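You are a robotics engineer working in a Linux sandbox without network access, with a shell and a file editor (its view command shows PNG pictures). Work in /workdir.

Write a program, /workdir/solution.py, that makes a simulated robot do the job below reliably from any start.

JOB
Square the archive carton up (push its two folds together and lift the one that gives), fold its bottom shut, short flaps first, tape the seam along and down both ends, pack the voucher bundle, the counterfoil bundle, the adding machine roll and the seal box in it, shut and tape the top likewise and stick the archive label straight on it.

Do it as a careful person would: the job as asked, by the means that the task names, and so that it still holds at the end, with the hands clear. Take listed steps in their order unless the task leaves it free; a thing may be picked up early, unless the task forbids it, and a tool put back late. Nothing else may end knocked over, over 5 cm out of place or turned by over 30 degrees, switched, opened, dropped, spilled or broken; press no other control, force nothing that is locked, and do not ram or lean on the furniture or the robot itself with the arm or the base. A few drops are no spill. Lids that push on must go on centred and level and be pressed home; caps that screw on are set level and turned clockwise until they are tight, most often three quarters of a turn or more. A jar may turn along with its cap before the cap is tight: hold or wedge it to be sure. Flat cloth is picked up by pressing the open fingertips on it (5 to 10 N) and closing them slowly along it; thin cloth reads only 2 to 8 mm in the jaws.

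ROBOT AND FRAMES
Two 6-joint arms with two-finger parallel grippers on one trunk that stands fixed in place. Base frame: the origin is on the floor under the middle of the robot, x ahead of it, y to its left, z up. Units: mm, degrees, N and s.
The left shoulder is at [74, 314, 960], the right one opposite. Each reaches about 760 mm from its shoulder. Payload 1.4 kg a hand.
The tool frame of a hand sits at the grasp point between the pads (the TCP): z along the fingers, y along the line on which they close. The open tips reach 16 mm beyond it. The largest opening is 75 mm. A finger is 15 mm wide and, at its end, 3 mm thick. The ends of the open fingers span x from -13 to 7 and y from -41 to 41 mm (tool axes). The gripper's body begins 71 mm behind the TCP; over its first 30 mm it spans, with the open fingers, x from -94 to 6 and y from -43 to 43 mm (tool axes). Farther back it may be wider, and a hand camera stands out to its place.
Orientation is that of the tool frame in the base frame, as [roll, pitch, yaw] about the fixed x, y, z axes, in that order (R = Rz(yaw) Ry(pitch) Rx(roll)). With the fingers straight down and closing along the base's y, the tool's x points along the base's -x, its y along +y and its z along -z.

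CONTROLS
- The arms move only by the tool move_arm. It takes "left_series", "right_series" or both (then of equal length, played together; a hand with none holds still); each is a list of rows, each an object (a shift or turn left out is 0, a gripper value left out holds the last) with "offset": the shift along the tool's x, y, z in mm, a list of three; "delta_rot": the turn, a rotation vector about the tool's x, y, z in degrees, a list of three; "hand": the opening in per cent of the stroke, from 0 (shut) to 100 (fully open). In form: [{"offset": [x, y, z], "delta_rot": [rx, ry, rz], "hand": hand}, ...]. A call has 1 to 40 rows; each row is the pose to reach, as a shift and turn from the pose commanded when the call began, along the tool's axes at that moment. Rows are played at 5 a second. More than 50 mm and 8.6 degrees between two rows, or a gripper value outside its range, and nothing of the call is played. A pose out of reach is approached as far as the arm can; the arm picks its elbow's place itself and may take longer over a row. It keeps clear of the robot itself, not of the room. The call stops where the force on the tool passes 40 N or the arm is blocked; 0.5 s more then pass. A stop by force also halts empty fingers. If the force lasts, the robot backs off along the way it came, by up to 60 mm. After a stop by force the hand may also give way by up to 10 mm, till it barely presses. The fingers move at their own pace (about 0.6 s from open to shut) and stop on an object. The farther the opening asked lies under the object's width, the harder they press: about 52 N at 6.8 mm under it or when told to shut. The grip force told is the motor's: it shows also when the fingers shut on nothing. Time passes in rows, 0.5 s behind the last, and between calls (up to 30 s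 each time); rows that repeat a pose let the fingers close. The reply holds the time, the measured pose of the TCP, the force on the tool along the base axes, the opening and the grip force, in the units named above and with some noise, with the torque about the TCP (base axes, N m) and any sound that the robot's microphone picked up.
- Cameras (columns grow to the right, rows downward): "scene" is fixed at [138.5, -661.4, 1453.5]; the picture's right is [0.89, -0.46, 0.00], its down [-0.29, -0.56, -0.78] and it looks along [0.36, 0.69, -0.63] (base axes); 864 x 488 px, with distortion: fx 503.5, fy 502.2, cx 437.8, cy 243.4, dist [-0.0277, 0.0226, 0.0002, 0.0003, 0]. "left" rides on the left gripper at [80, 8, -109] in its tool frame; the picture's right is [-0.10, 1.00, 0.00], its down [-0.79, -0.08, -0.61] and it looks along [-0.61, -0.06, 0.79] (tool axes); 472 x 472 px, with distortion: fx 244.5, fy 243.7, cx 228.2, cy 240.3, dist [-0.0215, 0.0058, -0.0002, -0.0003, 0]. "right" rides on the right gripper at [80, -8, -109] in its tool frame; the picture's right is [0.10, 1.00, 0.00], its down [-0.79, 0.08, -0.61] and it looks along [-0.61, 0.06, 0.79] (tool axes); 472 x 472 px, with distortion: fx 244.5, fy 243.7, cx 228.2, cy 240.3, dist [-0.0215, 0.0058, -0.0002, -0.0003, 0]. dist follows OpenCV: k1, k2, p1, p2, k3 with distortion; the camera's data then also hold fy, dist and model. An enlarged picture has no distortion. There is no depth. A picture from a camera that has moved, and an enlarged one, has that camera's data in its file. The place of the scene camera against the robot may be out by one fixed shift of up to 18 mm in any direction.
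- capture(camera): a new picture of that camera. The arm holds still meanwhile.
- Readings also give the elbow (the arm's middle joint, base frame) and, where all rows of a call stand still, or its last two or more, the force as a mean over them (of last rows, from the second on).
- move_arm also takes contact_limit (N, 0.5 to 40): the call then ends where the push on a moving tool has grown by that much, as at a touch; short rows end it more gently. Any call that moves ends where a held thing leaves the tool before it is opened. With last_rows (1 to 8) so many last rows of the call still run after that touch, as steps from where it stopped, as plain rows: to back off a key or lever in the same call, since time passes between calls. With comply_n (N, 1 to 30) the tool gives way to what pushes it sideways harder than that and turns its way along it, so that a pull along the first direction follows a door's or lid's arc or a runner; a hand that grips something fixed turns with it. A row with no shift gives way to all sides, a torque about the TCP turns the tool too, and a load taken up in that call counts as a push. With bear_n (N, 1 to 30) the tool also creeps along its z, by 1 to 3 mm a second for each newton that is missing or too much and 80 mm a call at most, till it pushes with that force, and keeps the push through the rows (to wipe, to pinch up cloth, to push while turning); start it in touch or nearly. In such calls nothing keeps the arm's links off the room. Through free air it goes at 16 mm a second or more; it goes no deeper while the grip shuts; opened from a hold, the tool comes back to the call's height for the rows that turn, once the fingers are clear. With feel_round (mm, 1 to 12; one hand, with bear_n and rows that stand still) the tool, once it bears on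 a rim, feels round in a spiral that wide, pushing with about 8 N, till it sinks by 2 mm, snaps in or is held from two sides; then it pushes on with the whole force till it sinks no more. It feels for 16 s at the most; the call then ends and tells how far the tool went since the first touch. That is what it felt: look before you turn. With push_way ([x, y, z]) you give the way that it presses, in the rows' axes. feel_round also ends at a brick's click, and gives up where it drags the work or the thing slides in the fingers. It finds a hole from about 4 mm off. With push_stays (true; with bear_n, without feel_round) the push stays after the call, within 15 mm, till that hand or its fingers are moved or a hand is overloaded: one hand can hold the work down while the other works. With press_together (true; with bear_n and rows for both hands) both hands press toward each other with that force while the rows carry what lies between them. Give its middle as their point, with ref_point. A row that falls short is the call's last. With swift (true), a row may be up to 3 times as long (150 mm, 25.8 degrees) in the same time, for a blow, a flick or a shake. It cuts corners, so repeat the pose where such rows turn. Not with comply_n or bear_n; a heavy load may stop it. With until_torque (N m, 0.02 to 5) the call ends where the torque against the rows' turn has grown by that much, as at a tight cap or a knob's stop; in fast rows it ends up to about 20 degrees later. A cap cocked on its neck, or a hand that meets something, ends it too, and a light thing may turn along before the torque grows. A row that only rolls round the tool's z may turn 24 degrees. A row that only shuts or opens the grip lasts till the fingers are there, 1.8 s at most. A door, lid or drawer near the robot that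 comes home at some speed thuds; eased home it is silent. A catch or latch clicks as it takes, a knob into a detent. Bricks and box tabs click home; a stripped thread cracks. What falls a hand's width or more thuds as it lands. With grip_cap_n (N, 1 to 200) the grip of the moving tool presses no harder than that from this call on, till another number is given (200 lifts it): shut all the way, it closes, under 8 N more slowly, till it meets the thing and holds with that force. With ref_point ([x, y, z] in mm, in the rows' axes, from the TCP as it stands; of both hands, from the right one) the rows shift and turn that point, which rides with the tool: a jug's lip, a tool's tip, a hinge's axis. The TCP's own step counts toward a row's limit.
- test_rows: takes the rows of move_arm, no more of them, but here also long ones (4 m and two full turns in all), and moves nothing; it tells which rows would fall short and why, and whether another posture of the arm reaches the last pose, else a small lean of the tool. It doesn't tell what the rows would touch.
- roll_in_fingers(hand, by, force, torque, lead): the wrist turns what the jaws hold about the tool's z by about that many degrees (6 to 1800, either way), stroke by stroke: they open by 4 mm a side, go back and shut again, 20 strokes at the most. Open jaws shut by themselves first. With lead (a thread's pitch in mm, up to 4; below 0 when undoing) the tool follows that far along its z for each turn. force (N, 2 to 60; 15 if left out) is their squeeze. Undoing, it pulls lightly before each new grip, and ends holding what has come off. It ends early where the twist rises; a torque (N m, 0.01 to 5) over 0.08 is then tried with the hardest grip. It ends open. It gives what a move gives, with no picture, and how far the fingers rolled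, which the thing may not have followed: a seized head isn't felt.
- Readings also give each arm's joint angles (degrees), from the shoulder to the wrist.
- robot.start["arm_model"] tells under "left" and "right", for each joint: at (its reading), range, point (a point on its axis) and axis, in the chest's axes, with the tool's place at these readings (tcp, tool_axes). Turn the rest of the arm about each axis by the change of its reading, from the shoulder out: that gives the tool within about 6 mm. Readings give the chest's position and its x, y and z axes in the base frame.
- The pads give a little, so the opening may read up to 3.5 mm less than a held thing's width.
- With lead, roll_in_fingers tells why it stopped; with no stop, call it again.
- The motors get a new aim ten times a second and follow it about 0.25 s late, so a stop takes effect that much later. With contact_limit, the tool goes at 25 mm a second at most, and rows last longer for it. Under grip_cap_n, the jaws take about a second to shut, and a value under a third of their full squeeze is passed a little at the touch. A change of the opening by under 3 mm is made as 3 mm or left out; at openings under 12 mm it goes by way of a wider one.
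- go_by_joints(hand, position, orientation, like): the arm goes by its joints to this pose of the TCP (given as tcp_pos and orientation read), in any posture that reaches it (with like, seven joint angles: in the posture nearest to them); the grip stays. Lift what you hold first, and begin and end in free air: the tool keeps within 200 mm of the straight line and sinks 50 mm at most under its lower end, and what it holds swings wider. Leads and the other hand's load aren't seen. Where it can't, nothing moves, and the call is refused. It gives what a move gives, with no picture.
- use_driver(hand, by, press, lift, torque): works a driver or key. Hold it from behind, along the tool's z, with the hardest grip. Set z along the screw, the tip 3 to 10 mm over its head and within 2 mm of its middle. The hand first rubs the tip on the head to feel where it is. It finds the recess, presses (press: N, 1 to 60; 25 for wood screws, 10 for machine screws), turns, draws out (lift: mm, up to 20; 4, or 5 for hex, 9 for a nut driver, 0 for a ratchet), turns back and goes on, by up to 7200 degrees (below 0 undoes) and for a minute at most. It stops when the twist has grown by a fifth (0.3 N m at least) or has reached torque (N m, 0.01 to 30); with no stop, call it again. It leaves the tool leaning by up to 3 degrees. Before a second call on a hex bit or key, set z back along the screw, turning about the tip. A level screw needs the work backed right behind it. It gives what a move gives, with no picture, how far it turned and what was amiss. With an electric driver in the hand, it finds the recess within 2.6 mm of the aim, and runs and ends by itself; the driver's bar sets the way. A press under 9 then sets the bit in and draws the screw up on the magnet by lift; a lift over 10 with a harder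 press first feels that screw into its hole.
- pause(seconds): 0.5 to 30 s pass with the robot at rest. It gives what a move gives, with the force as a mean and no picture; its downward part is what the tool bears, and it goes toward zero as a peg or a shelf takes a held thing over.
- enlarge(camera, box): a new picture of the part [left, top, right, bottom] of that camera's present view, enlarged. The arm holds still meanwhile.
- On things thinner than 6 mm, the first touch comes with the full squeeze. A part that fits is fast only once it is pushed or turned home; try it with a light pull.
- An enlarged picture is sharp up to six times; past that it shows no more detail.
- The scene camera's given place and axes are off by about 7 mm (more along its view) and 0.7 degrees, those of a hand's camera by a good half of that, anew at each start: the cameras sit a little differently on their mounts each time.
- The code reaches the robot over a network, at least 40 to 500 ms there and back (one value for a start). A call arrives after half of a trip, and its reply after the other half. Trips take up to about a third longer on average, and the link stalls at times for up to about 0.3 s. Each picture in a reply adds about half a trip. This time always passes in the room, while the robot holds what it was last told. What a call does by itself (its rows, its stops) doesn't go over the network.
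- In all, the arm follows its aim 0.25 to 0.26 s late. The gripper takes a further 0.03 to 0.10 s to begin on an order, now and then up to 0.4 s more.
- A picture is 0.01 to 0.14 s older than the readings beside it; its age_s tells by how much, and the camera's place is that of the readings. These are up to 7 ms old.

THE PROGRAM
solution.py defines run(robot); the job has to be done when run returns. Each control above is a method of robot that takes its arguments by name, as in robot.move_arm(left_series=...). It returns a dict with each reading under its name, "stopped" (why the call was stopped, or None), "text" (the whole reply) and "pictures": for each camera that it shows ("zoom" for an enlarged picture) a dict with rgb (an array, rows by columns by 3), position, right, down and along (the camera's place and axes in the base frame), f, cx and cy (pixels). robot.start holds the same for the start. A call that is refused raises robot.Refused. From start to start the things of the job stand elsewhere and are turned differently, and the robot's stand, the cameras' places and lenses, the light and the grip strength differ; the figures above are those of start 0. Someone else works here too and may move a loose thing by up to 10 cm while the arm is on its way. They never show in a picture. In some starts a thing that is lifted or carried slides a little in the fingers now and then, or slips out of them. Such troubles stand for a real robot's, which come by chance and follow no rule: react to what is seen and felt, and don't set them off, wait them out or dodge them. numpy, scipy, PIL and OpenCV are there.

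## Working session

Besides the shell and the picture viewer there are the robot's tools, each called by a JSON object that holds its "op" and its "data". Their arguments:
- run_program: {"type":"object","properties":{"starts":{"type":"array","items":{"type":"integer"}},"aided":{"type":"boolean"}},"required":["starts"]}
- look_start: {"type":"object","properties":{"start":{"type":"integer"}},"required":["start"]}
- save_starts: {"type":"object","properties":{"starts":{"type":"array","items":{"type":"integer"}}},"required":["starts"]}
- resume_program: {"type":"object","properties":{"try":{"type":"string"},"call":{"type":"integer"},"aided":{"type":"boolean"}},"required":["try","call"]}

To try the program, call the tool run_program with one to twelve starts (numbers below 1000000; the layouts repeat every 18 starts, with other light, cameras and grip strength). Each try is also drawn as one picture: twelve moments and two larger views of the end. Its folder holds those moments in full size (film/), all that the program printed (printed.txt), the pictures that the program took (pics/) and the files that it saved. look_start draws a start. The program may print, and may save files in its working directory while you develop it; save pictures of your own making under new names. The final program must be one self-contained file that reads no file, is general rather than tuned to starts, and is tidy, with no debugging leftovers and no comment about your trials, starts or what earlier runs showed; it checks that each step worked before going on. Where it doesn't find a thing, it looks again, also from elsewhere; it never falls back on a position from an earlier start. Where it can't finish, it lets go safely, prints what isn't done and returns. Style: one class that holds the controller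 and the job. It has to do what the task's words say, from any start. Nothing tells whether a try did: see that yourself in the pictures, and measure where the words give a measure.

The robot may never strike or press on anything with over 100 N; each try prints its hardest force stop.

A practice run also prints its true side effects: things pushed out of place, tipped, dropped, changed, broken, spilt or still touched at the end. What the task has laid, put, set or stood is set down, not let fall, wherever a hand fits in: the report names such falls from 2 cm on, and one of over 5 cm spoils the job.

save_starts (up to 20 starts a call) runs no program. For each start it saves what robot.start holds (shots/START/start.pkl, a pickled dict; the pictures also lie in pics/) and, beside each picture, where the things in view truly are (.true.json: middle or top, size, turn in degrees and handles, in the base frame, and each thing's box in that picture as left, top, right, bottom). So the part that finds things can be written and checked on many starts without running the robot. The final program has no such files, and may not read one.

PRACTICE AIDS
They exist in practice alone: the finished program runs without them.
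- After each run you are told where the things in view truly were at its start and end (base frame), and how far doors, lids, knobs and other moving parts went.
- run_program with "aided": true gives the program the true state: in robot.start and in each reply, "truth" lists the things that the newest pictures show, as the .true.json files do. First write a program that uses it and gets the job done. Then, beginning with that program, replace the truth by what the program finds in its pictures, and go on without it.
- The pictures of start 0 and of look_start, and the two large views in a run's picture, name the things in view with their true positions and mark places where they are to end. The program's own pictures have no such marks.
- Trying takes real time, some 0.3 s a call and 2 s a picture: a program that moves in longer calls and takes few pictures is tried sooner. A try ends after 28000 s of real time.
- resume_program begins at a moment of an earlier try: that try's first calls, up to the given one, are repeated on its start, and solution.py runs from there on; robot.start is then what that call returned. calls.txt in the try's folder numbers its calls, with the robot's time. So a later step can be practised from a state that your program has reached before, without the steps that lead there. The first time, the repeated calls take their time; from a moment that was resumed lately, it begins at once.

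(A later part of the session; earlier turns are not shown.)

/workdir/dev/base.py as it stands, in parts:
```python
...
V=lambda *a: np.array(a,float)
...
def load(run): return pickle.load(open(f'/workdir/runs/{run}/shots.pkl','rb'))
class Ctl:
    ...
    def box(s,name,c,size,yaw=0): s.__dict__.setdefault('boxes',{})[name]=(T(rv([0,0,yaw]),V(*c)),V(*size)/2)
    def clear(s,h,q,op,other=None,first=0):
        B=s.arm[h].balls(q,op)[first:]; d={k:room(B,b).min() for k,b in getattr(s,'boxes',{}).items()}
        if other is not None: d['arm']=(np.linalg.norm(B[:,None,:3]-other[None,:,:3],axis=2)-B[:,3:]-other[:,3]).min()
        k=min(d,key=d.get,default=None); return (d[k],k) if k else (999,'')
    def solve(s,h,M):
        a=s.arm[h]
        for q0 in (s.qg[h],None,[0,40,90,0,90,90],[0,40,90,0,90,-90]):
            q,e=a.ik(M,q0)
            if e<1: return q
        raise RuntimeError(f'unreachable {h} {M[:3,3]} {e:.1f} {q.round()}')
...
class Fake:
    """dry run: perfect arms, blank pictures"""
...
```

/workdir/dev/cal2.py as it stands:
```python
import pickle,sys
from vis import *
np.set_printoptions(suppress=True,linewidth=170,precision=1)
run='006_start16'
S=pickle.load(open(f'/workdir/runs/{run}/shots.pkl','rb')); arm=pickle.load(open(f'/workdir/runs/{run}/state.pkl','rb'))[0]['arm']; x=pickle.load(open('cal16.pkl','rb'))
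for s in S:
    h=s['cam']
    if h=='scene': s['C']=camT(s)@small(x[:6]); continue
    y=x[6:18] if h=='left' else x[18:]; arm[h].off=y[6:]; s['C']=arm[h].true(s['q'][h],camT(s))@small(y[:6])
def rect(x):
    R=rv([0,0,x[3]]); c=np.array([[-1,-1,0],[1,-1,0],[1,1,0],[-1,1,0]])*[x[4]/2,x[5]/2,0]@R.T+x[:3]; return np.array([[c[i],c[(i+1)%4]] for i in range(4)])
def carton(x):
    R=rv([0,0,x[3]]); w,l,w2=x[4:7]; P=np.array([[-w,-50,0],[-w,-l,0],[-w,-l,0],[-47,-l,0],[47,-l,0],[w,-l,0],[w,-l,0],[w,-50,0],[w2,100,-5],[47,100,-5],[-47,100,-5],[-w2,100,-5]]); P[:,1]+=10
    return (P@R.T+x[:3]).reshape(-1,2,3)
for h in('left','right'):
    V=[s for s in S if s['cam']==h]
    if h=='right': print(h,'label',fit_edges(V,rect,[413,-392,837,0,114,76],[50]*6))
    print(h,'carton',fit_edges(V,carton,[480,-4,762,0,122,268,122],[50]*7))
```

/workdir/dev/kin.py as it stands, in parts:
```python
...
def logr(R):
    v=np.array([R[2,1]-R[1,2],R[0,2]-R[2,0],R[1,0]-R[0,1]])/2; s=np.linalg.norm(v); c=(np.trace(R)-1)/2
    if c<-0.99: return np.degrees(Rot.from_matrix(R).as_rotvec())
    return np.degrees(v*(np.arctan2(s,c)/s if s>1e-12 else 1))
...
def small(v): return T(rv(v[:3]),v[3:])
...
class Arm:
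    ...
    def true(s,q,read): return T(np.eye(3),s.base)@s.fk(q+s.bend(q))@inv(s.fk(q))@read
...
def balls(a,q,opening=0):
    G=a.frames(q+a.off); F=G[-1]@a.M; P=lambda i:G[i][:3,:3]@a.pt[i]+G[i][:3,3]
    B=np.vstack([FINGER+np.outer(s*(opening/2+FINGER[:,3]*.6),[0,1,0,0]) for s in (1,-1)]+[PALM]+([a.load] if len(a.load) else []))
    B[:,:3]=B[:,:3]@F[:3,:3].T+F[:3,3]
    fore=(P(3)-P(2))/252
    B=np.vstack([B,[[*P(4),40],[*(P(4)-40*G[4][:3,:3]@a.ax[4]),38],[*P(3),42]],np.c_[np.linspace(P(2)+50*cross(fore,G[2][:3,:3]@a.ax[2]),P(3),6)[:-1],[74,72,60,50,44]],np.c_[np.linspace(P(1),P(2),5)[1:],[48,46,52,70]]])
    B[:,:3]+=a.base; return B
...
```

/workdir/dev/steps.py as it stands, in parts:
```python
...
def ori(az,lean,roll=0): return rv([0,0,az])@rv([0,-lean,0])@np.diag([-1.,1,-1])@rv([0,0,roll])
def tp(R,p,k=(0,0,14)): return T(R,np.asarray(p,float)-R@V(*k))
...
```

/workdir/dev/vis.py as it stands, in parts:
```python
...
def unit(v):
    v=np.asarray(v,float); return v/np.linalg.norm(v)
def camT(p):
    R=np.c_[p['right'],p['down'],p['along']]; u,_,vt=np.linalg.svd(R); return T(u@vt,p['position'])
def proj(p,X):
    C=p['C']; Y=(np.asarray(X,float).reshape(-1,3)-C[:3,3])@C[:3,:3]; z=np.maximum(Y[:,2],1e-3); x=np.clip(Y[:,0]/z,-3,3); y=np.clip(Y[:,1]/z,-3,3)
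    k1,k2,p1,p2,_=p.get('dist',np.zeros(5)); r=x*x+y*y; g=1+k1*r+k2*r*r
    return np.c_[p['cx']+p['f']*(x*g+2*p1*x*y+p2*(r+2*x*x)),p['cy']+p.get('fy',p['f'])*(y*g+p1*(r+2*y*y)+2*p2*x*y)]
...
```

View /workdir/sheet.png

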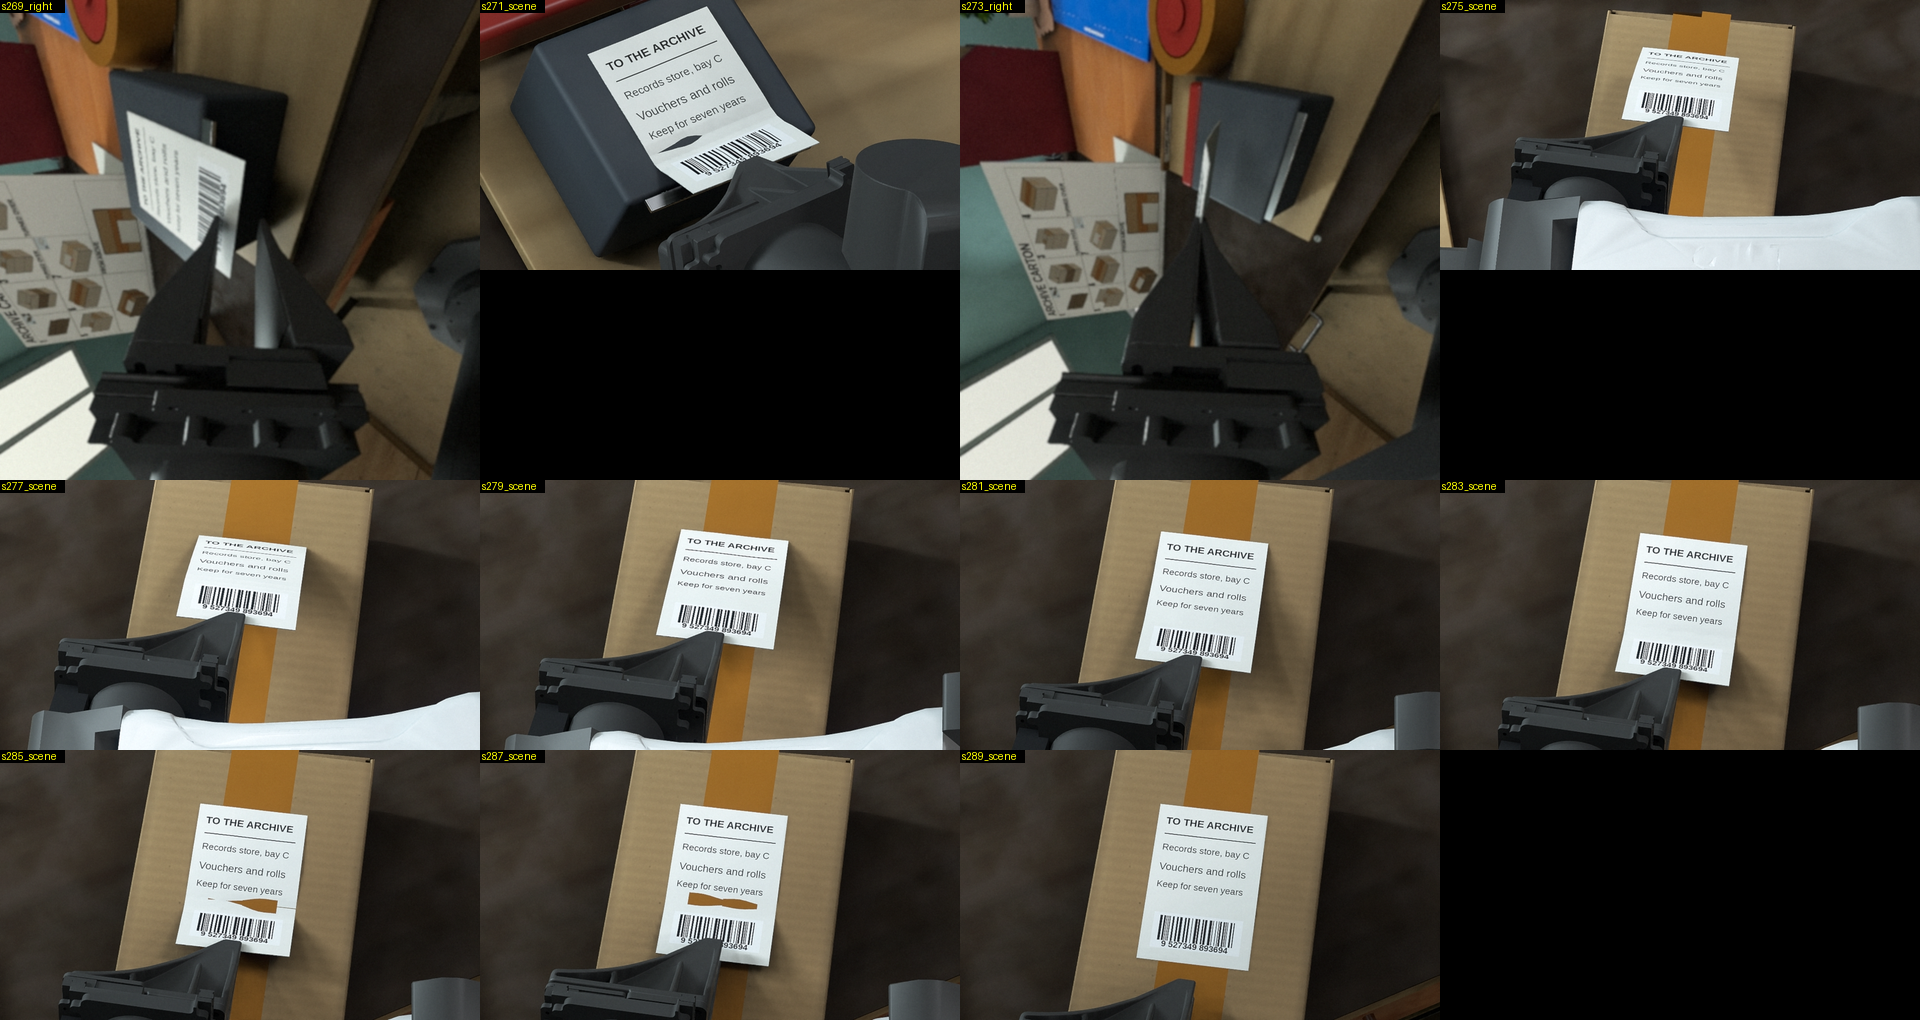

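```bash
cd /workdir; cat dev/sfm.py dev/ba2.py; python3 -c "
from PIL import Image; print(Image.open('all_scenes.png').size)"
```

```text
import numpy as np, cv2, pickle, sys, itertools
from scipy.optimize import least_squares
from scipy.sparse import lil_matrix
from base import *
def camT(p): 
    R=np.c_[p['right'],p['down'],p['along']]; u,_,vt=np.linalg.svd(R); return T(u@vt,p['position'])
def Kof(p): return np.array([[p['f'],0,p['cx']],[0,p.get('fy',p['f']),p['cy']],[0,0,1.]])
def norm(p,uv): return cv2.undistortPoints(np.asarray(uv,float).reshape(-1,1,2),Kof(p),np.asarray(p.get('dist',np.zeros(5)),float)).reshape(-1,2)
def proj(p,C,X):
    I=inv(C); return cv2.projectPoints(np.asarray(X,float).reshape(-1,1,3),cv2.Rodrigues(I[:3,:3])[0],I[:3,3].copy(),Kof(p),np.asarray(p.get('dist',np.zeros(5)),float))[0].reshape(-1,2)
def handmask(shots):
    A=np.array([s['rgb'].astype(float).max(2) for s in shots]); m=(np.percentile(A,75,axis=0)<75)
    m[:205]=False; m[400:]=True
    m=cv2.morphologyEx(m.astype(np.uint8),cv2.MORPH_CLOSE,np.ones((9,9)))
    return cv2.dilate(m,np.ones((9,9)))==0
def feats(p,mask):
    g=cv2.cvtColor(p['rgb'],cv2.COLOR_RGB2GRAY); g=(255*(g/255.)**0.7).astype(np.uint8)
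    sift=cv2.SIFT_create(contrastThreshold=0.012,enable_precise_upscale=True)
    af=cv2.AffineFeature_create(sift,2,0)
    k,d=af.detectAndCompute(g,None if mask is None else mask.astype(np.uint8)*255)
    d=np.sqrt(d/d.sum(1,keepdims=True)).astype(np.float32)
    return np.array([x.pt for x in k]),d
def tri(Cs,xs):
    A=np.zeros((3,3)); b=np.zeros(3)
    for C,x in zip(Cs,xs):
        d=unit(C[:3,:3]@np.r_[x,1]); P=np.eye(3)-np.outer(d,d); A+=P; b+=P@C[:3,3]
    return np.linalg.solve(A+1e-9*np.eye(3),b)
if __name__=='__main__':
    run=sys.argv[1]
    S=pickle.load(open(f'/workdir/runs/{run}/shots.pkl','rb'))
    masks={h:handmask([s for s in S if s['cam']==h]) for h in SIDES}; masks['scene']=None
    F=[feats(s,masks[s['cam']]) for s in S]; print([len(f[0]) for f in F])
    N=[norm(s,f[0]) for s,f in zip(S,F)]; C0=[camT(s) for s in S]
    pairs=[]
    for i,j in itertools.combinations(range(len(S)),2):
        D=F[i][1]@F[j][1].T; b=D.argmax(1); a=np.arange(len(b))
        ok=(D.argmax(0)[b]==a)&(D[a,b]>0.93); a=a[ok]; b=b[ok]
        if len(a)<15: continue
        d1=np.c_[N[i][a],np.ones(len(a))]@C0[i][:3,:3].T; d2=np.c_[N[j][b],np.ones(len(a))]@C0[j][:3,:3].T
        d1/=np.linalg.norm(d1,axis=1)[:,None]; d2/=np.linalg.norm(d2,axis=1)[:,None]
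        X1=C0[i][:3,3]+d1*((790-C0[i][2,3])/d1[:,2])[:,None]; X2=C0[j][:3,3]+d2*((790-C0[j][2,3])/d2[:,2])[:,None]
        ok=(np.linalg.norm(X1-X2,axis=1)<200)&(d1[:,2]<-.1)&(d2[:,2]<-.1); a=a[ok]; b=b[ok]
        if len(a)<15: continue
        E,m=cv2.findEssentialMat(N[i][a],N[j][b],np.eye(3),cv2.RANSAC,0.999,0.8/244)
        if m is None: continue
        m=m.ravel()>0
        if m.sum()>=20: pairs.append((i,j,N[i][a[m]],N[j][b[m]]))
    print(len(pairs),np.bincount([p[0] for p in pairs]+[p[1] for p in pairs]))
    pickle.dump(pairs,open(f'/workdir/runs/{run}/pairs.pkl','wb'))
import re
src=open('ba.py').read().split('def f(x)')[0]; exec(src)
st=pickle.load(open(f'/workdir/runs/{run}/state.pkl','rb')); arm=st[0]['arm']
np.set_printoptions(suppress=True,linewidth=170,precision=2)
Rf,tf=pickle.load(open(f'/workdir/runs/{run}/cams.pkl','rb'))
def tau(a,q):
    G=a.frames(q); P=lambda i,p:G[i][:3,:3]@p+G[i][:3,3]
    ms=[(1,(a.pt[1]+a.pt[2])/2,1.5),(2,(a.pt[2]+a.pt[3])/2,1.0),(3,(a.pt[3]+a.pt[4])/2,.45),(4,a.pt[5],.4),(5,a.pt[5]+a.M[:3,2]*50,.7)]
    t=np.zeros(6)
    for i in range(6):
        for l,p,m in ms:
            if l>=i: t[i]+=np.cross((P(l,p)-P(i,a.pt[i]))/1000,[0,0,-9.81*m])@(G[i][:3,:3]@a.ax[i])
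    return t
for s in S:
    h=s['cam']
    if h!='scene':
        s['tau']=tau(arm[h],s['q'][h]); s['fk']=arm[h].fk(s['q'][h]); s['mount']=inv(s['read'][h])@camT(s)
        s['last']=np.sign(s['q'][h]-st[s['n']-2]['q'][h])
print('fk vs read',np.array([gap(s['fk'],s['read'][s['cam']]) for s in S[1:]]).max(0))
print(np.array([s['tau'] for s in S[1:8]]))
def small(v): return T(rv(v[:3]),v[3:])
def run_model(terms):
    m=6*(len(terms)+1)
    def model(x):
        out=[]
        for s,C in zip(S,C0):
            h=s['cam']
            if h=='scene': out.append(C@small(x[:6])); continue
            y=x[6:6+m] if h=='left' else x[6+m:]; q=s['q'][h].copy(); dq=0; B=np.eye(4); Tl=np.eye(4)
            for k,tm in enumerate(terms):
                v=y[6+6*k:12+6*k]
                if tm=='off': dq=dq+v
                if tm=='flex': dq=dq+v*s['tau']
                if tm=='play': dq=dq+v*np.tanh(s['tau']/.1)
                if tm=='last': dq=dq+v*s['last']
                if tm=='gain': dq=dq+v*np.radians(q-[0,30,70,60,90,0])
                if tm=='base': B=T(np.eye(3),arm[h].pt[1])@small(v)@T(np.eye(3),-arm[h].pt[1])
            out.append(B@arm[h].fk(q+dq)@inv(s['fk'])@s['read'][h]@s['mount']@small(y[:6]))
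        out=np.array(out); return out[:,:3,:3],out[:,:3,3]
    sig={'off':[2]*6,'flex':[1]*6,'play':[1]*6,'last':[1]*6,'gain':[1]*6,'base':[.5,.5,.5,3,3,3]}
    one=np.r_[[.4]*3,[3]*3,np.concatenate([sig[t] for t in terms])]; sg=np.r_[[.7]*3,[10]*3,one,one]
    x=solve(lambda x:(epi(*model(x)),x/sg),np.zeros(len(sg)),[10,2],3)
    print(terms); print('scene',x[:6]); print(x[6:].reshape(-1,6))
    R,t=model(x)
    # align the free solution
    D=np.array([logr(Rf[k]@R[k].T) for k in range(n)]); mu=t[1:].mean(0)
    Ra=rv(D[1:].mean(0)); tt=(t-mu)@Ra.T; sc=((tf[1:]-tf[1:].mean(0))*tt[1:]).sum()/(tt[1:]**2).sum(); E=(tf-tf[1:].mean(0))/sc-tt
    print('rms rot',(D[1:]-D[1:].mean(0)).std(0),'pos',E[1:].std(0),sc)
    return R,t
for terms in (['off'],['off','flex'],['off','flex','play'],['off','flex','last'],['off','flex','gain'],['off','flex','base']): R,t=run_model(terms)
(1296, 1464)
```

View /workdir/all_scenes.png

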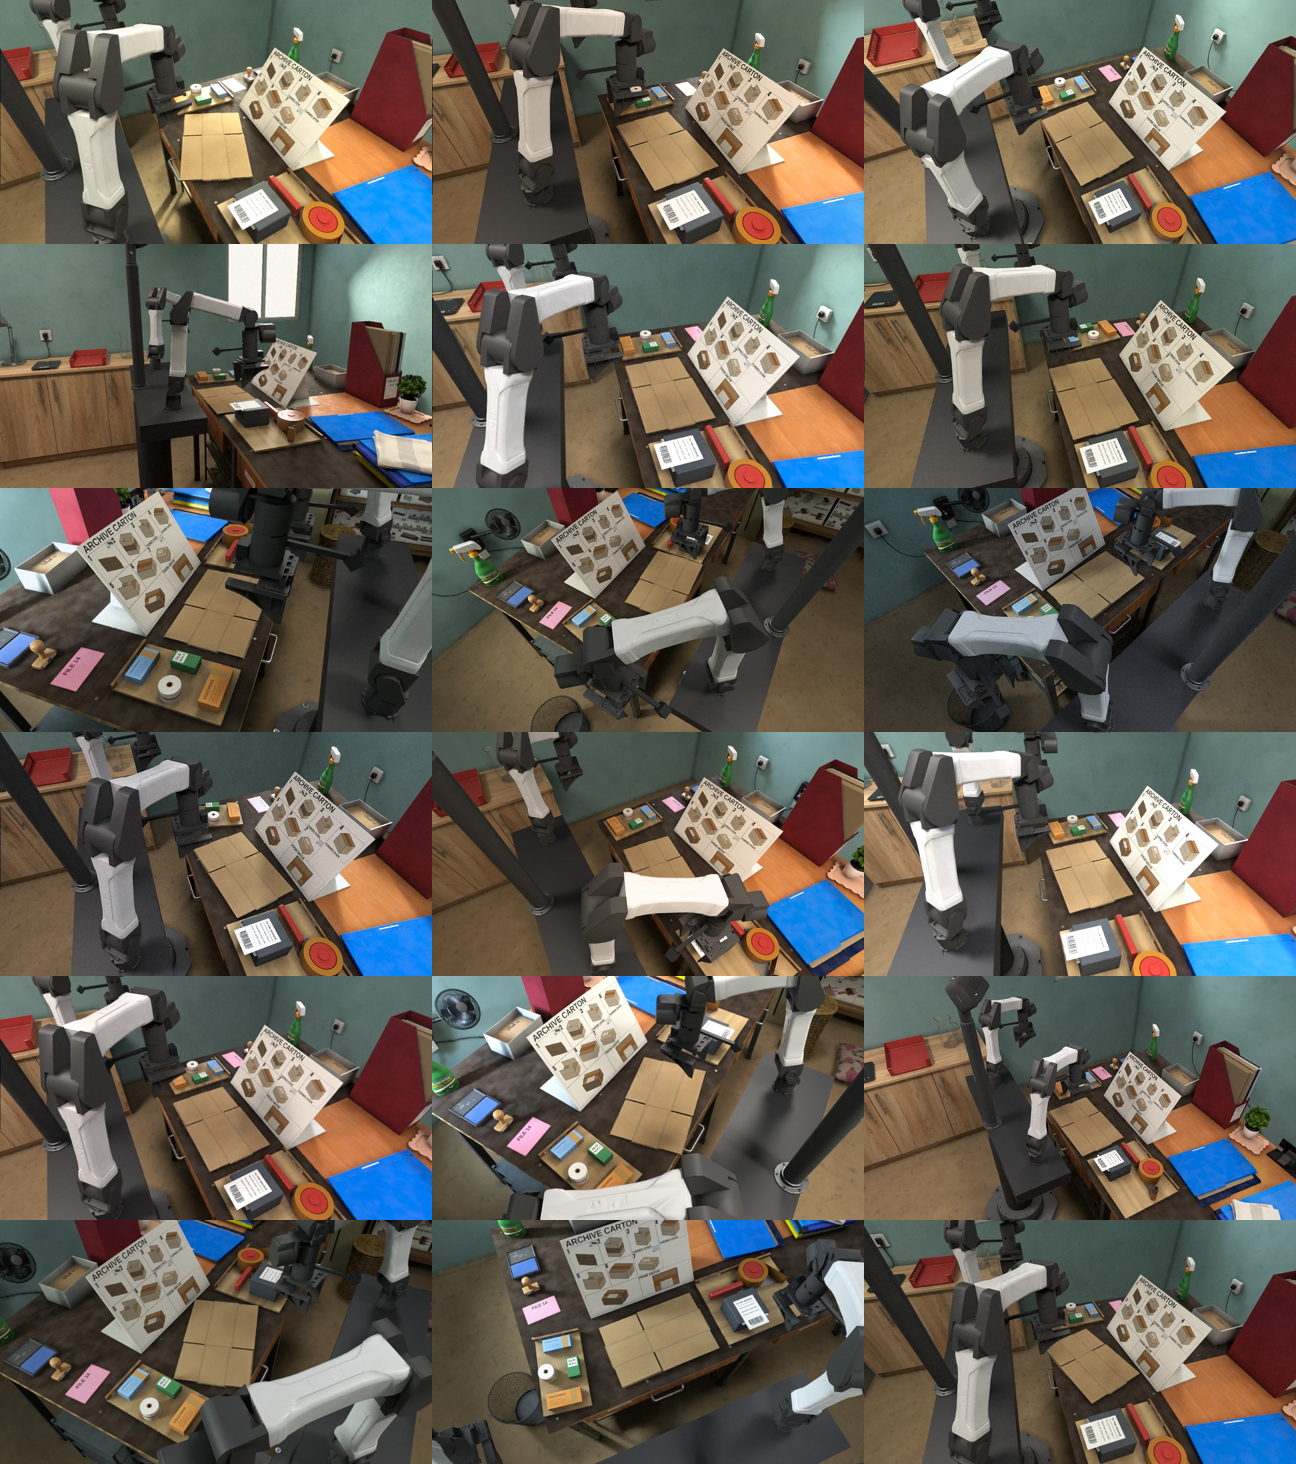

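```bash
cd /workdir; cat dev/ba.py dev/cal3.py; cat > /tmp/a.py <<'E'
import sys,json,glob; sys.path.insert(0,'/workdir/dev')
from steps import *
for s in range(18):
    st=pickle.load(open(f'/workdir/shots/{s}/start.pkl','rb')); D={}
    for f in glob.glob(f'/workdir/shots/{s}/pics/*.true.json'):
        for t in json.load(open(f))['things']: D[t['name']]=t
    g=lambda n:'%4d %4d %4d'%(*D[n]['centre'][:2],D[n]['yaw']) if n in D else ' '*14
    print('%2d'%s,'|'.join(g(n) for n in ('archive carton','carton leaflet','archive label','red tape gun','goods board','voucher bundle')),'L',np.array(st['left_tcp_pos']).round(),'R',np.array(st['right_tcp_pos']).round(),np.array(st['pictures']['scene']['position']).round())
print(st.keys()); print(st['pictures']['left'].keys()); print(st['arm_model']['left'])
E
python3 /tmp/a.py
```

```text
from sfm import *
run=sys.argv[1]
S=pickle.load(open(f'/workdir/runs/{run}/shots.pkl','rb')); P=pickle.load(open(f'/workdir/runs/{run}/pairs.pkl','rb'))
C0=np.array([camT(s) for s in S]); n=len(S)
rng=np.random.default_rng(0)
I=[];J=[];A=[];B=[]
for i,j,a,b in P:
    k=rng.permutation(len(a))[:40]
    if len(a)<30: continue
    I+=[i]*len(k); J+=[j]*len(k); A+=list(a[k]); B+=list(b[k])
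I=np.array(I);J=np.array(J);A=np.c_[np.array(A),np.ones(len(A))];B=np.c_[np.array(B),np.ones(len(B))]
A/=np.linalg.norm(A,axis=1)[:,None];B/=np.linalg.norm(B,axis=1)[:,None]
def cams(x):
    x=x.reshape(n,6); return Rot.from_rotvec(np.radians(x[:,:3])).as_matrix()@C0[:,:3,:3],C0[:,:3,3]+x[:,3:]
def epi(R,t):
    a=np.einsum('nij,nj->ni',R[I],A); b=np.einsum('nij,nj->ni',R[J],B); d=t[J]-t[I]
    na=np.cross(d,a); nb=np.cross(d,b)
    return 244*np.einsum('ni,ni->n',na,b)/np.sqrt((na**2).sum(1)+(nb**2).sum(1))
def solve(f,x,scales,it=6):
    for sc in scales:
        for _ in range(it):
            r,pr=f(x); w=1/(1+(r/sc)**2); Jm=np.zeros((len(r),len(x)),np.float32); Jp=np.zeros((len(pr),len(x)))
            for k in range(len(x)):
                y=x.copy(); y[k]+=1e-3; r2,p2=f(y); Jm[:,k]=(r2-r)/1e-3; Jp[:,k]=(p2-pr)/1e-3
            H=((Jm*w[:,None].astype(np.float32)).T@Jm).astype(float)+Jp.T@Jp; g=Jm.T@(w*r)+Jp.T@pr
            x=x-np.linalg.solve(H,g)
        print(sc,np.median(abs(r)),(abs(r)<1).mean())
    return x
def f(x): return epi(*cams(x)),x*np.tile([.2,.2,.2,.05,.05,.05],n)
x=solve(f,np.zeros(6*n),[10,4,1.5,.7],3)
R,t=cams(x); pickle.dump((R,t),open(f'/workdir/runs/{run}/cams.pkl','wb'))
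np.set_printoptions(suppress=True,linewidth=150)
for s,xx in zip(S,x.reshape(n,6)): print(s['cam'],s['n'],xx.round(1))
exec(open('cal2.py').read().split("for h in('left','right')")[0])
from scipy.optimize import least_squares
np.set_printoptions(precision=2)
Rf,tf=pickle.load(open(f'/workdir/runs/{run}/cams.pkl','rb'))
# bring free solution near the model one
tm=np.array([s['C'][:3,3] for s in S]); Ra=rv(np.mean([logr(s['C'][:3,:3]@R.T) for s,R in zip(S,Rf)],0))
for s,R,t in zip(S,Rf,tf): s['C']=T(Ra@R,Ra@(t-tf.mean(0))+tm.mean(0))
def world(x):
    segs=np.concatenate([rect([413,-400,837.2,0,114,76]),carton([480,-10,762.5,0,122,266.5,119])[[0,1,2,3]],rect([495,-470,762,0,280,330])[[1,2,3]],
      (rect([0,0,762,0,280,160])[[0,2,3]].reshape(-1,3)@rv([0,0,-9]).T+[495,266,0]).reshape(-1,2,3)])
    c=np.array([450,-100,770]); return (segs-c)@rv(x[:3]).T*(1+x[6]/100)+c+x[3:6]
x,n,m=fit_edges(S,world,[0,0,1.5,-5,6,-4,0],[50,1e-3,50,50,50,50,50],ranges=(6,4,2.5,2)); print(x,n,m)
c=np.array([450,-100,770]); R=rv(x[:3])
for s in S: s['C']=T(R.T@s['C'][:3,:3],R.T@(s['C'][:3,3]-c-x[3:6])/(1+x[6]/100)+c)
pickle.dump([s['C'] for s in S],open('true16.pkl','wb'))
print('scene',logr(camT(S[0])[:3,:3].T@S[0]['C'][:3,:3]),S[0]['C'][:3,3]-S[0]['position'])
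for h in('left','right'):
    V=[s for s in S if s['cam']==h]; a=arm[h]
    for s in V:
        E=s['C']@inv(camT(s))@s['read'][h]
    for terms in (["off","basep","baser"],["off","basep"],):
        def res(y):
            r=[]; d=dict(zip(terms,y[6:].reshape(-1,6)))
            for s in V:
                q=s['q'][h]; dq=d['off']+(FLEX+d.get('flex',0)*.3)*a.tau(q)
                B=T(np.eye(3),a.pt[1]+d.get('basep',np.zeros(6))[:3]*3)@T(rv(d.get('baser',np.zeros(6))[:3]),np.zeros(3))@T(np.eye(3),-a.pt[1])
                G=a.frames(q+dq); C=B@G[-1]@a.M@inv(a.fk(q))@camT(s)@small(y[:6]*[.2,.2,.2,1.5,1.5,1.5])
                if 'len' in d:
                    for k in (1,2,3): C[:3,3]+=G[k][:3,:3]@unit(a.pt[k+1]-a.pt[k])*d['len'][k]*3
                r+=list(logr(C[:3,:3]@s['C'][:3,:3].T)*8)+list(C[:3,3]-s['C'][:3,3])
            return np.r_[r,y*.4]
        o=least_squares(res,np.zeros(6+6*len(terms))); print(h,terms,'rms',o.fun[:6*len(V)].reshape(-1,6).std(0),'\n',o.x.reshape(-1,6))
    y=o.x; CAL=globals().setdefault('CAL',{}); CAL[h]=dict(mount=small(y[:6]*[.2,.2,.2,1.5,1.5,1.5]),off=y[6:12],base=y[12:15]*3)
CAL['scene']=inv(camT(S[0]))@S[0]['C']
pickle.dump(CAL,open('cal_16.pkl','wb'))
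ims=[draw(S[k],list(world(np.zeros(7))))[(150 if k==0 else 0):,(600 if k==0 else 0):][:480,:944] for k in [0,3,10,23]]
show(ims,w=700)
 0  497   48 -114|              | 403 -369  -90|              |              | 446  282  -93 L [226. 502. 977.] R [266. -55. 978.] [ 138. -661. 1454.]
 1  472  -55  -85|              | 397 -451  -86|              |              | 394  182  -87 L [264. 461. 977.] R [ 306. -130.  978.] [ 198. -775. 1413.]
 2  495    0  -84|              | 442 -396  -90|              |              | 424  219  -88 L [ 244.  477. 1026.] R [ 256.  -96. 1006.] [ 245. -611. 1586.]
 3  383   58  -88|              | 358 -317  -90| 504 -388  -90| 445  335  -94| 343  342  -94 L [203. 518. 979.] R [ 302. -395.  974.] [ -114. -1476.  1338.]
 4               |              | 463 -250  -90|              |              | 443  370  -90 L [ 191.  520. 1008.] R [272.   2. 978.] [ 296. -609. 1453.]
 5  445  -49  -86|              | 402 -422  -88|              |              | 656  263  100 L [255. 477. 977.] R [ 312. -118.  978.] [ 259. -729. 1464.]
 6  480   90  -90|              | 413 -300  -90|              | 495  320  -90| 393  320  -90 L [ 283.  274. 1030.] R [270. -44. 978.] [ 260.  702. 1371.]
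 7  431    0  -85|              | 405 -364  -88|              |              | 439  308 -100 L [235. 496. 978.] R [ 319. -100.  978.] [ 123.  595. 1588.]
 8  485  -51  -92|              | 398 -497  -87|              |              | 398  175  -91 L [266. 460. 977.] R [ 296. -153.  978.] [ -23.  450. 1608.]
 9  482   27  -82|              | 413 -350  -90|              |              | 595  279   76 L [227. 500. 979.] R [267. -52. 978.] [ 204. -591. 1528.]
10  453   31  -98|              | 394 -400  -90| 541 -471  -90| 484  306  -89| 382  305  -89 L [224. 503. 978.] R [ 289. -417.  976.] [ 109. -528. 1607.]
11  474   48  -84|              | 395 -375  -90|              | 513  277  -82| 412  263  -82 L [ 305.  250. 1010.] R [265. -64. 978.] [ 300. -700. 1442.]
12  480  -10  -90|              | 413 -400  -90|              |              | 424  220  -89 L [ 248.  479. 1018.] R [ 263.  -77. 1028.] [ 166. -652. 1504.]
13  393  -46  -77|              | 359 -476  -92|              |              | 373  224  -99 L [261. 466. 977.] R [ 306. -137.  980.] [ 107.  489. 1658.]
14  392  -55  -88|              | 346 -442  -90|              |              | 399  183  -90 L [263. 461. 977.] R [ 311. -117.  978.] [ -188. -1162.  1983.]
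15  500   95  -71|              | 443 -292  -91|              |              | 469  326  -93 L [ 213.  513. 1004.] R [269. -43. 978.] [ 202.  665. 1594.]
16  480  -10  -90|              | 413 -400  -90| 559 -472  -90| 495  266  -99| 394  282  -99 L [242. 486. 978.] R [ 279. -437.  976.] [  95.   97. 1782.]
17  447  141  -70|              | 402 -287  -89|              |              | 389  392  -87 L [ 182.  531. 1018.] R [273.  -3. 978.] [ 256. -596. 1496.]
dict_keys(['stopped', 'text', 'time', 'left_tcp_pos', 'left_orientation', 'left_wrist_force', 'left_wrist_torque', 'left_opening', 'left_finger_force', 'left_joint angles', 'left_elbow', 'right_tcp_pos', 'right_orientation', 'right_wrist_force', 'right_wrist_torque', 'right_opening', 'right_finger_force', 'right_joint angles', 'right_elbow', 'chest position', 'chest axes', 'pictures', 'arm_model'])
dict_keys(['position', 'right', 'down', 'along', 'f', 'cx', 'cy', 'fy', 'dist', 'model', 'age_s', 'rgb'])
{'at': [-53.9, 2.61, 0.0, 93.33, 83.35, 90.64, -53.92], 'range': [[-148.0, 173.0], [-88.0, 118.0], [0.0, 0.0], [2.0, 175.0], [-88.0, 88.0], [2.0, 178.0], [-118.0, 118.0]], 'point': [[60.0, 300.0, -40.9], [71.8, 316.1, 0.0], [71.8, 316.1, 0.0], [78.9, 325.8, 263.7], [226.1, 527.8, 298.1], [249.9, 560.4, 224.5], [226.5, 529.1, 188.8]], 'axis': [[0.0, 0.0, -1.0], [-0.808, 0.5891, 0.0], [0.0, 0.0, 0.0], [-0.808, 0.5891, 0.0], [-0.808, 0.5891, 0.0], [0.5891, 0.808, 0.0123], [0.0018, -0.0166, 0.9999]], 'slides': [False, False, False, False, False, False, False], 'tcp': [182.3, 531.3, 57.9], 'tool_axes': [[-1.0, 0.0002, 0.0018], [0.0002, 0.9999, 0.0166], [-0.0018, 0.0166, -0.9999]]}
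```

```bash
cd /workdir; cat > dev/design.py <<'E'
import sys; sys.path.insert(0,'/workdir/dev')
from steps import *
c=Ctl(Fake(16),None,None); h='right'; a=c.arm[h]; rng=np.random.default_rng(3)
st=c.robot.start; pic=dict(st['pictures'][h]); MC=inv(c.read[h])@camT(pic)
c.box('table',(725,0,770),(800,2000,140)); c.box('deck',(0,0,790),(300,1000,200))
c.boxes['leaf']=(T(rv([0,36,0]),V(745-67,-75,883)),V(10,360,170))
u,v=np.meshgrid(np.linspace(-200,200,9),np.linspace(0,320,7))
def leaf(y): return np.c_[648+v.ravel()*.588,y+u.ravel(),750+v.ravel()*.809]
def seen(C,X):
    p=dict(pic,C=C); w=proj(p,X); d=X-C[:3,3]
    return ((d@C[:3,2]>0)&(w[:,0]>0)&(w[:,0]<472)&(w[:,1]>0)&((w[:,1]<200)|((w[:,1]<380)&(abs(w[:,0]-240)>170))))
def J(q,cam):
    def f(x):
        M=T(np.eye(3),x[6:9])@a.fk(q+x[:6]+FLEX*a.tau(q)*x[15])
        return M@MC@small(x[9:15]) if cam else M
    M0=f(np.zeros(16)); out=[]
    for e in np.eye(16):
        M=f(e*.01); out.append(np.r_[logr(M[:3,:3]@M0[:3,:3].T),M[:3,3]-M0[:3,3]]*100)
    return np.array(out).T
cands=[]
while len(cands)<900:
    q=rng.uniform([-60,-25,25,-70,25,-112],[65,70,150,85,155,112]); M=a.fk(q); C=M@MC
    if not(930<M[2,3] and C[2,3]<1270 and 150<C[0,3]<540 and C[1,3]>-600): continue
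    B=a.balls(q,75)
    if (B[:,1]+B[:,3]).max()>-25 or c.clear(h,q,75)[0]<60: continue
    f=min(seen(C,leaf(y)).mean() for y in (-190,0,190))
    n=V(-.809,0,.588); d=unit(C[:3,3]-V(745,-75,883))
    desk=seen(C,np.array([(x,y,770) for x in (350,450,550) for y in range(-500,301,100)],float)).mean()
    if f<.22 or d@n<.55 or seen(C,leaf(-75)).mean()<.5: continue
    cands.append((q,J(q,1),f,desk,C))
work=[]
for p,R in [((420,-80,850),ori(90,38)),((420,-80,920),ori(90,38,180)),((480,-270,765),ori(0,10)),((360,-140,880),ori(70,65)),((540,-420,795),ori(0,5,90)),((370,-400,840),ori(0,50,-90)),((430,-20,900),ori(60,50,60)),((560,-100,1020),ori(60,85,90))]:
    q,e=a.ik(tp(R,p)); 
    if e<1: work.append(J(q,0)[3:])
print(len(work))
W=np.vstack(work); P=np.diag(1/np.r_[[1,1,1,2.5,2.5,2.5],[8]*3,[.4]*3,[3]*3,.3]**2); S=1/V(.1,.1,.1,1,1,1)[:,None]
Hs=[(k[1]*S).T@(k[1]*S) for k in cands]
cost=lambda H:np.trace(W@np.linalg.solve(H,W.T))/len(work)
for N in (6,8,10):
    sel=list(rng.choice(len(cands),N))
    for it in range(3):
        for i in range(N):
            H=P+sum(Hs[k] for j,k in enumerate(sel) if j!=i); sel[i]=int(np.argmin([cost(H+Hk)*(1-.15*cands[k][3]-.1*cands[k][2])+9*(k in sel[:i]+sel[i+1:]) for k,Hk in enumerate(Hs)]))
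    print(N,np.sqrt(cost(P+sum(Hs[k] for k in sel))))
    if N==8:
        for k in sel: print(cands[k][0].round().astype(int).tolist(),round(cands[k][2],2),round(cands[k][3],2),cands[k][4][:3,3].round())
E
cd /tmp; time python3 /workdir/dev/design.py
```

```text
8
6 1.138031244743108
8 1.0185345794823424
[64, -18, 131, 76, 154, -42] 0.41 0.26 [ 183. -254. 1165.]
[-42, 39, 85, 85, 28, 90] 0.57 0.63 [ 444. -504. 1089.]
[-20, 20, 103, 79, 35, -111] 0.25 0.67 [ 358. -429.  924.]
[-23, 25, 94, 75, 34, -89] 0.43 0.7 [ 353. -449.  930.]
[-53, 19, 109, 81, 27, 58] 0.57 0.63 [ 299. -456. 1137.]
[41, -14, 87, 79, 117, 90] 0.43 0.52 [ 195.  -69. 1184.]
[-7, 9, 148, -65, 55, -53] 0.52 0.3 [ 440. -399.  940.]
[-54, -23, 104, 68, 26, -90] 0.84 0.44 [ 215. -517. 1126.]
10 0.9638746925162012
real	0m16.010s
user	0m16.080s
sys	0m0.045s
```

```bash
cd /workdir; ls runs/072_start16/pics | head -8; tail -5 runs/072_start16/calls.txt | cut -c1-250; ls -l --time-style=full-iso runs/069_start16/ | awk '{print $7,$9}' | head -20; grep -h "STOP" runs/*/log.txt | sed 's/^\[[^]]*\] //' | cut -c1-170 | sed 's/row [0-9]*/row N/' | sort | uniq -c; nproc; free -g | head -2
```

```text
330_right.json
330_right.png
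332_zoom.json
332_zoom.png
334_right.json
334_right.png
336_zoom.json
336_zoom.png
285 645.8 s enlarge
286 647.7 s move_arm
287 648.0 s enlarge
288 650.9 s move_arm
289 651.2 s enlarge
 
00:00:00.000000000 calls.txt
00:31:29.474995967 film
00:00:00.000000000 film.png
00:31:09.718995134 log.txt
00:31:09.381551159 pics
00:26:30.823278129 printed.txt
00:28:01.098987178 s212_scene.png
00:29:12.686990198 s232_left.png
00:30:20.578993061 s251_left.png
00:30:37.882993791 s257_left.png
00:31:09.638995131 s267_scene_taped.png
00:31:09.718995134 shots.pkl
00:26:30.465919844 solution.py
00:31:09.706995133 state.pkl
      1 move_arm STOP ["stopped in row N (left hand): the force on the tool changed by as much as was asked; the commanded pose now lies on the row's line, as far along as the to
      2 move_arm STOP ['stopped in row N (left hand): the force on the tool passed its limit at 40 N (the readings are from after the stop); the commanded pose is now the measure
      1 move_arm STOP ['stopped in row N (left hand): the force on the tool passed its limit at 44 N (the readings are from after the stop); the commanded pose is now the measure
      1 move_arm STOP ['stopped in row N (left hand): the force on the tool passed its limit at 47 N (the readings are from after the stop); the commanded pose is now the measure
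      1 move_arm STOP ['stopped in row N (left hand): the force on the tool passed its limit at 48 N (the readings are from after the stop); the commanded pose is now the measure
      8 move_arm STOP ['stopped in row N (right hand): the arm was blocked (hand on something outside); the commanded pose is now the measured one']
      2 move_arm STOP ['stopped in row N (right hand): the arm was blocked; the commanded pose is now the measured one']
      1 move_arm STOP ['stopped in row N (right hand): the force on the tool passed its limit at 42 N (the readings are from after the stop); the commanded pose is now the measur
      1 move_arm STOP ['stops so far: 1, the hardest at 54 N', 'stopped in row N (right hand): the force on the tool passed its limit at 54 N (the readings are from after the sto
      1 move_arm STOP ['stops so far: 2, the hardest at 54 N', 'stopped in row N (right hand): the force on the tool passed its limit at 53 N (the readings are from after the sto
      1 move_arm STOP ['stops so far: 3, the hardest at 62 N', 'stopped in row N (right hand): the force on the tool passed its limit at 62 N (the readings are from after the sto
      1 move_arm STOP ['the right wrist leant on something, up to 14 N', 'stopped in row N (right hand): the arm was blocked; the commanded pose is now the measured one']
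2
               total        used        free      shared  buff/cache   available
Mem:               3           0           3           0           0           3
```

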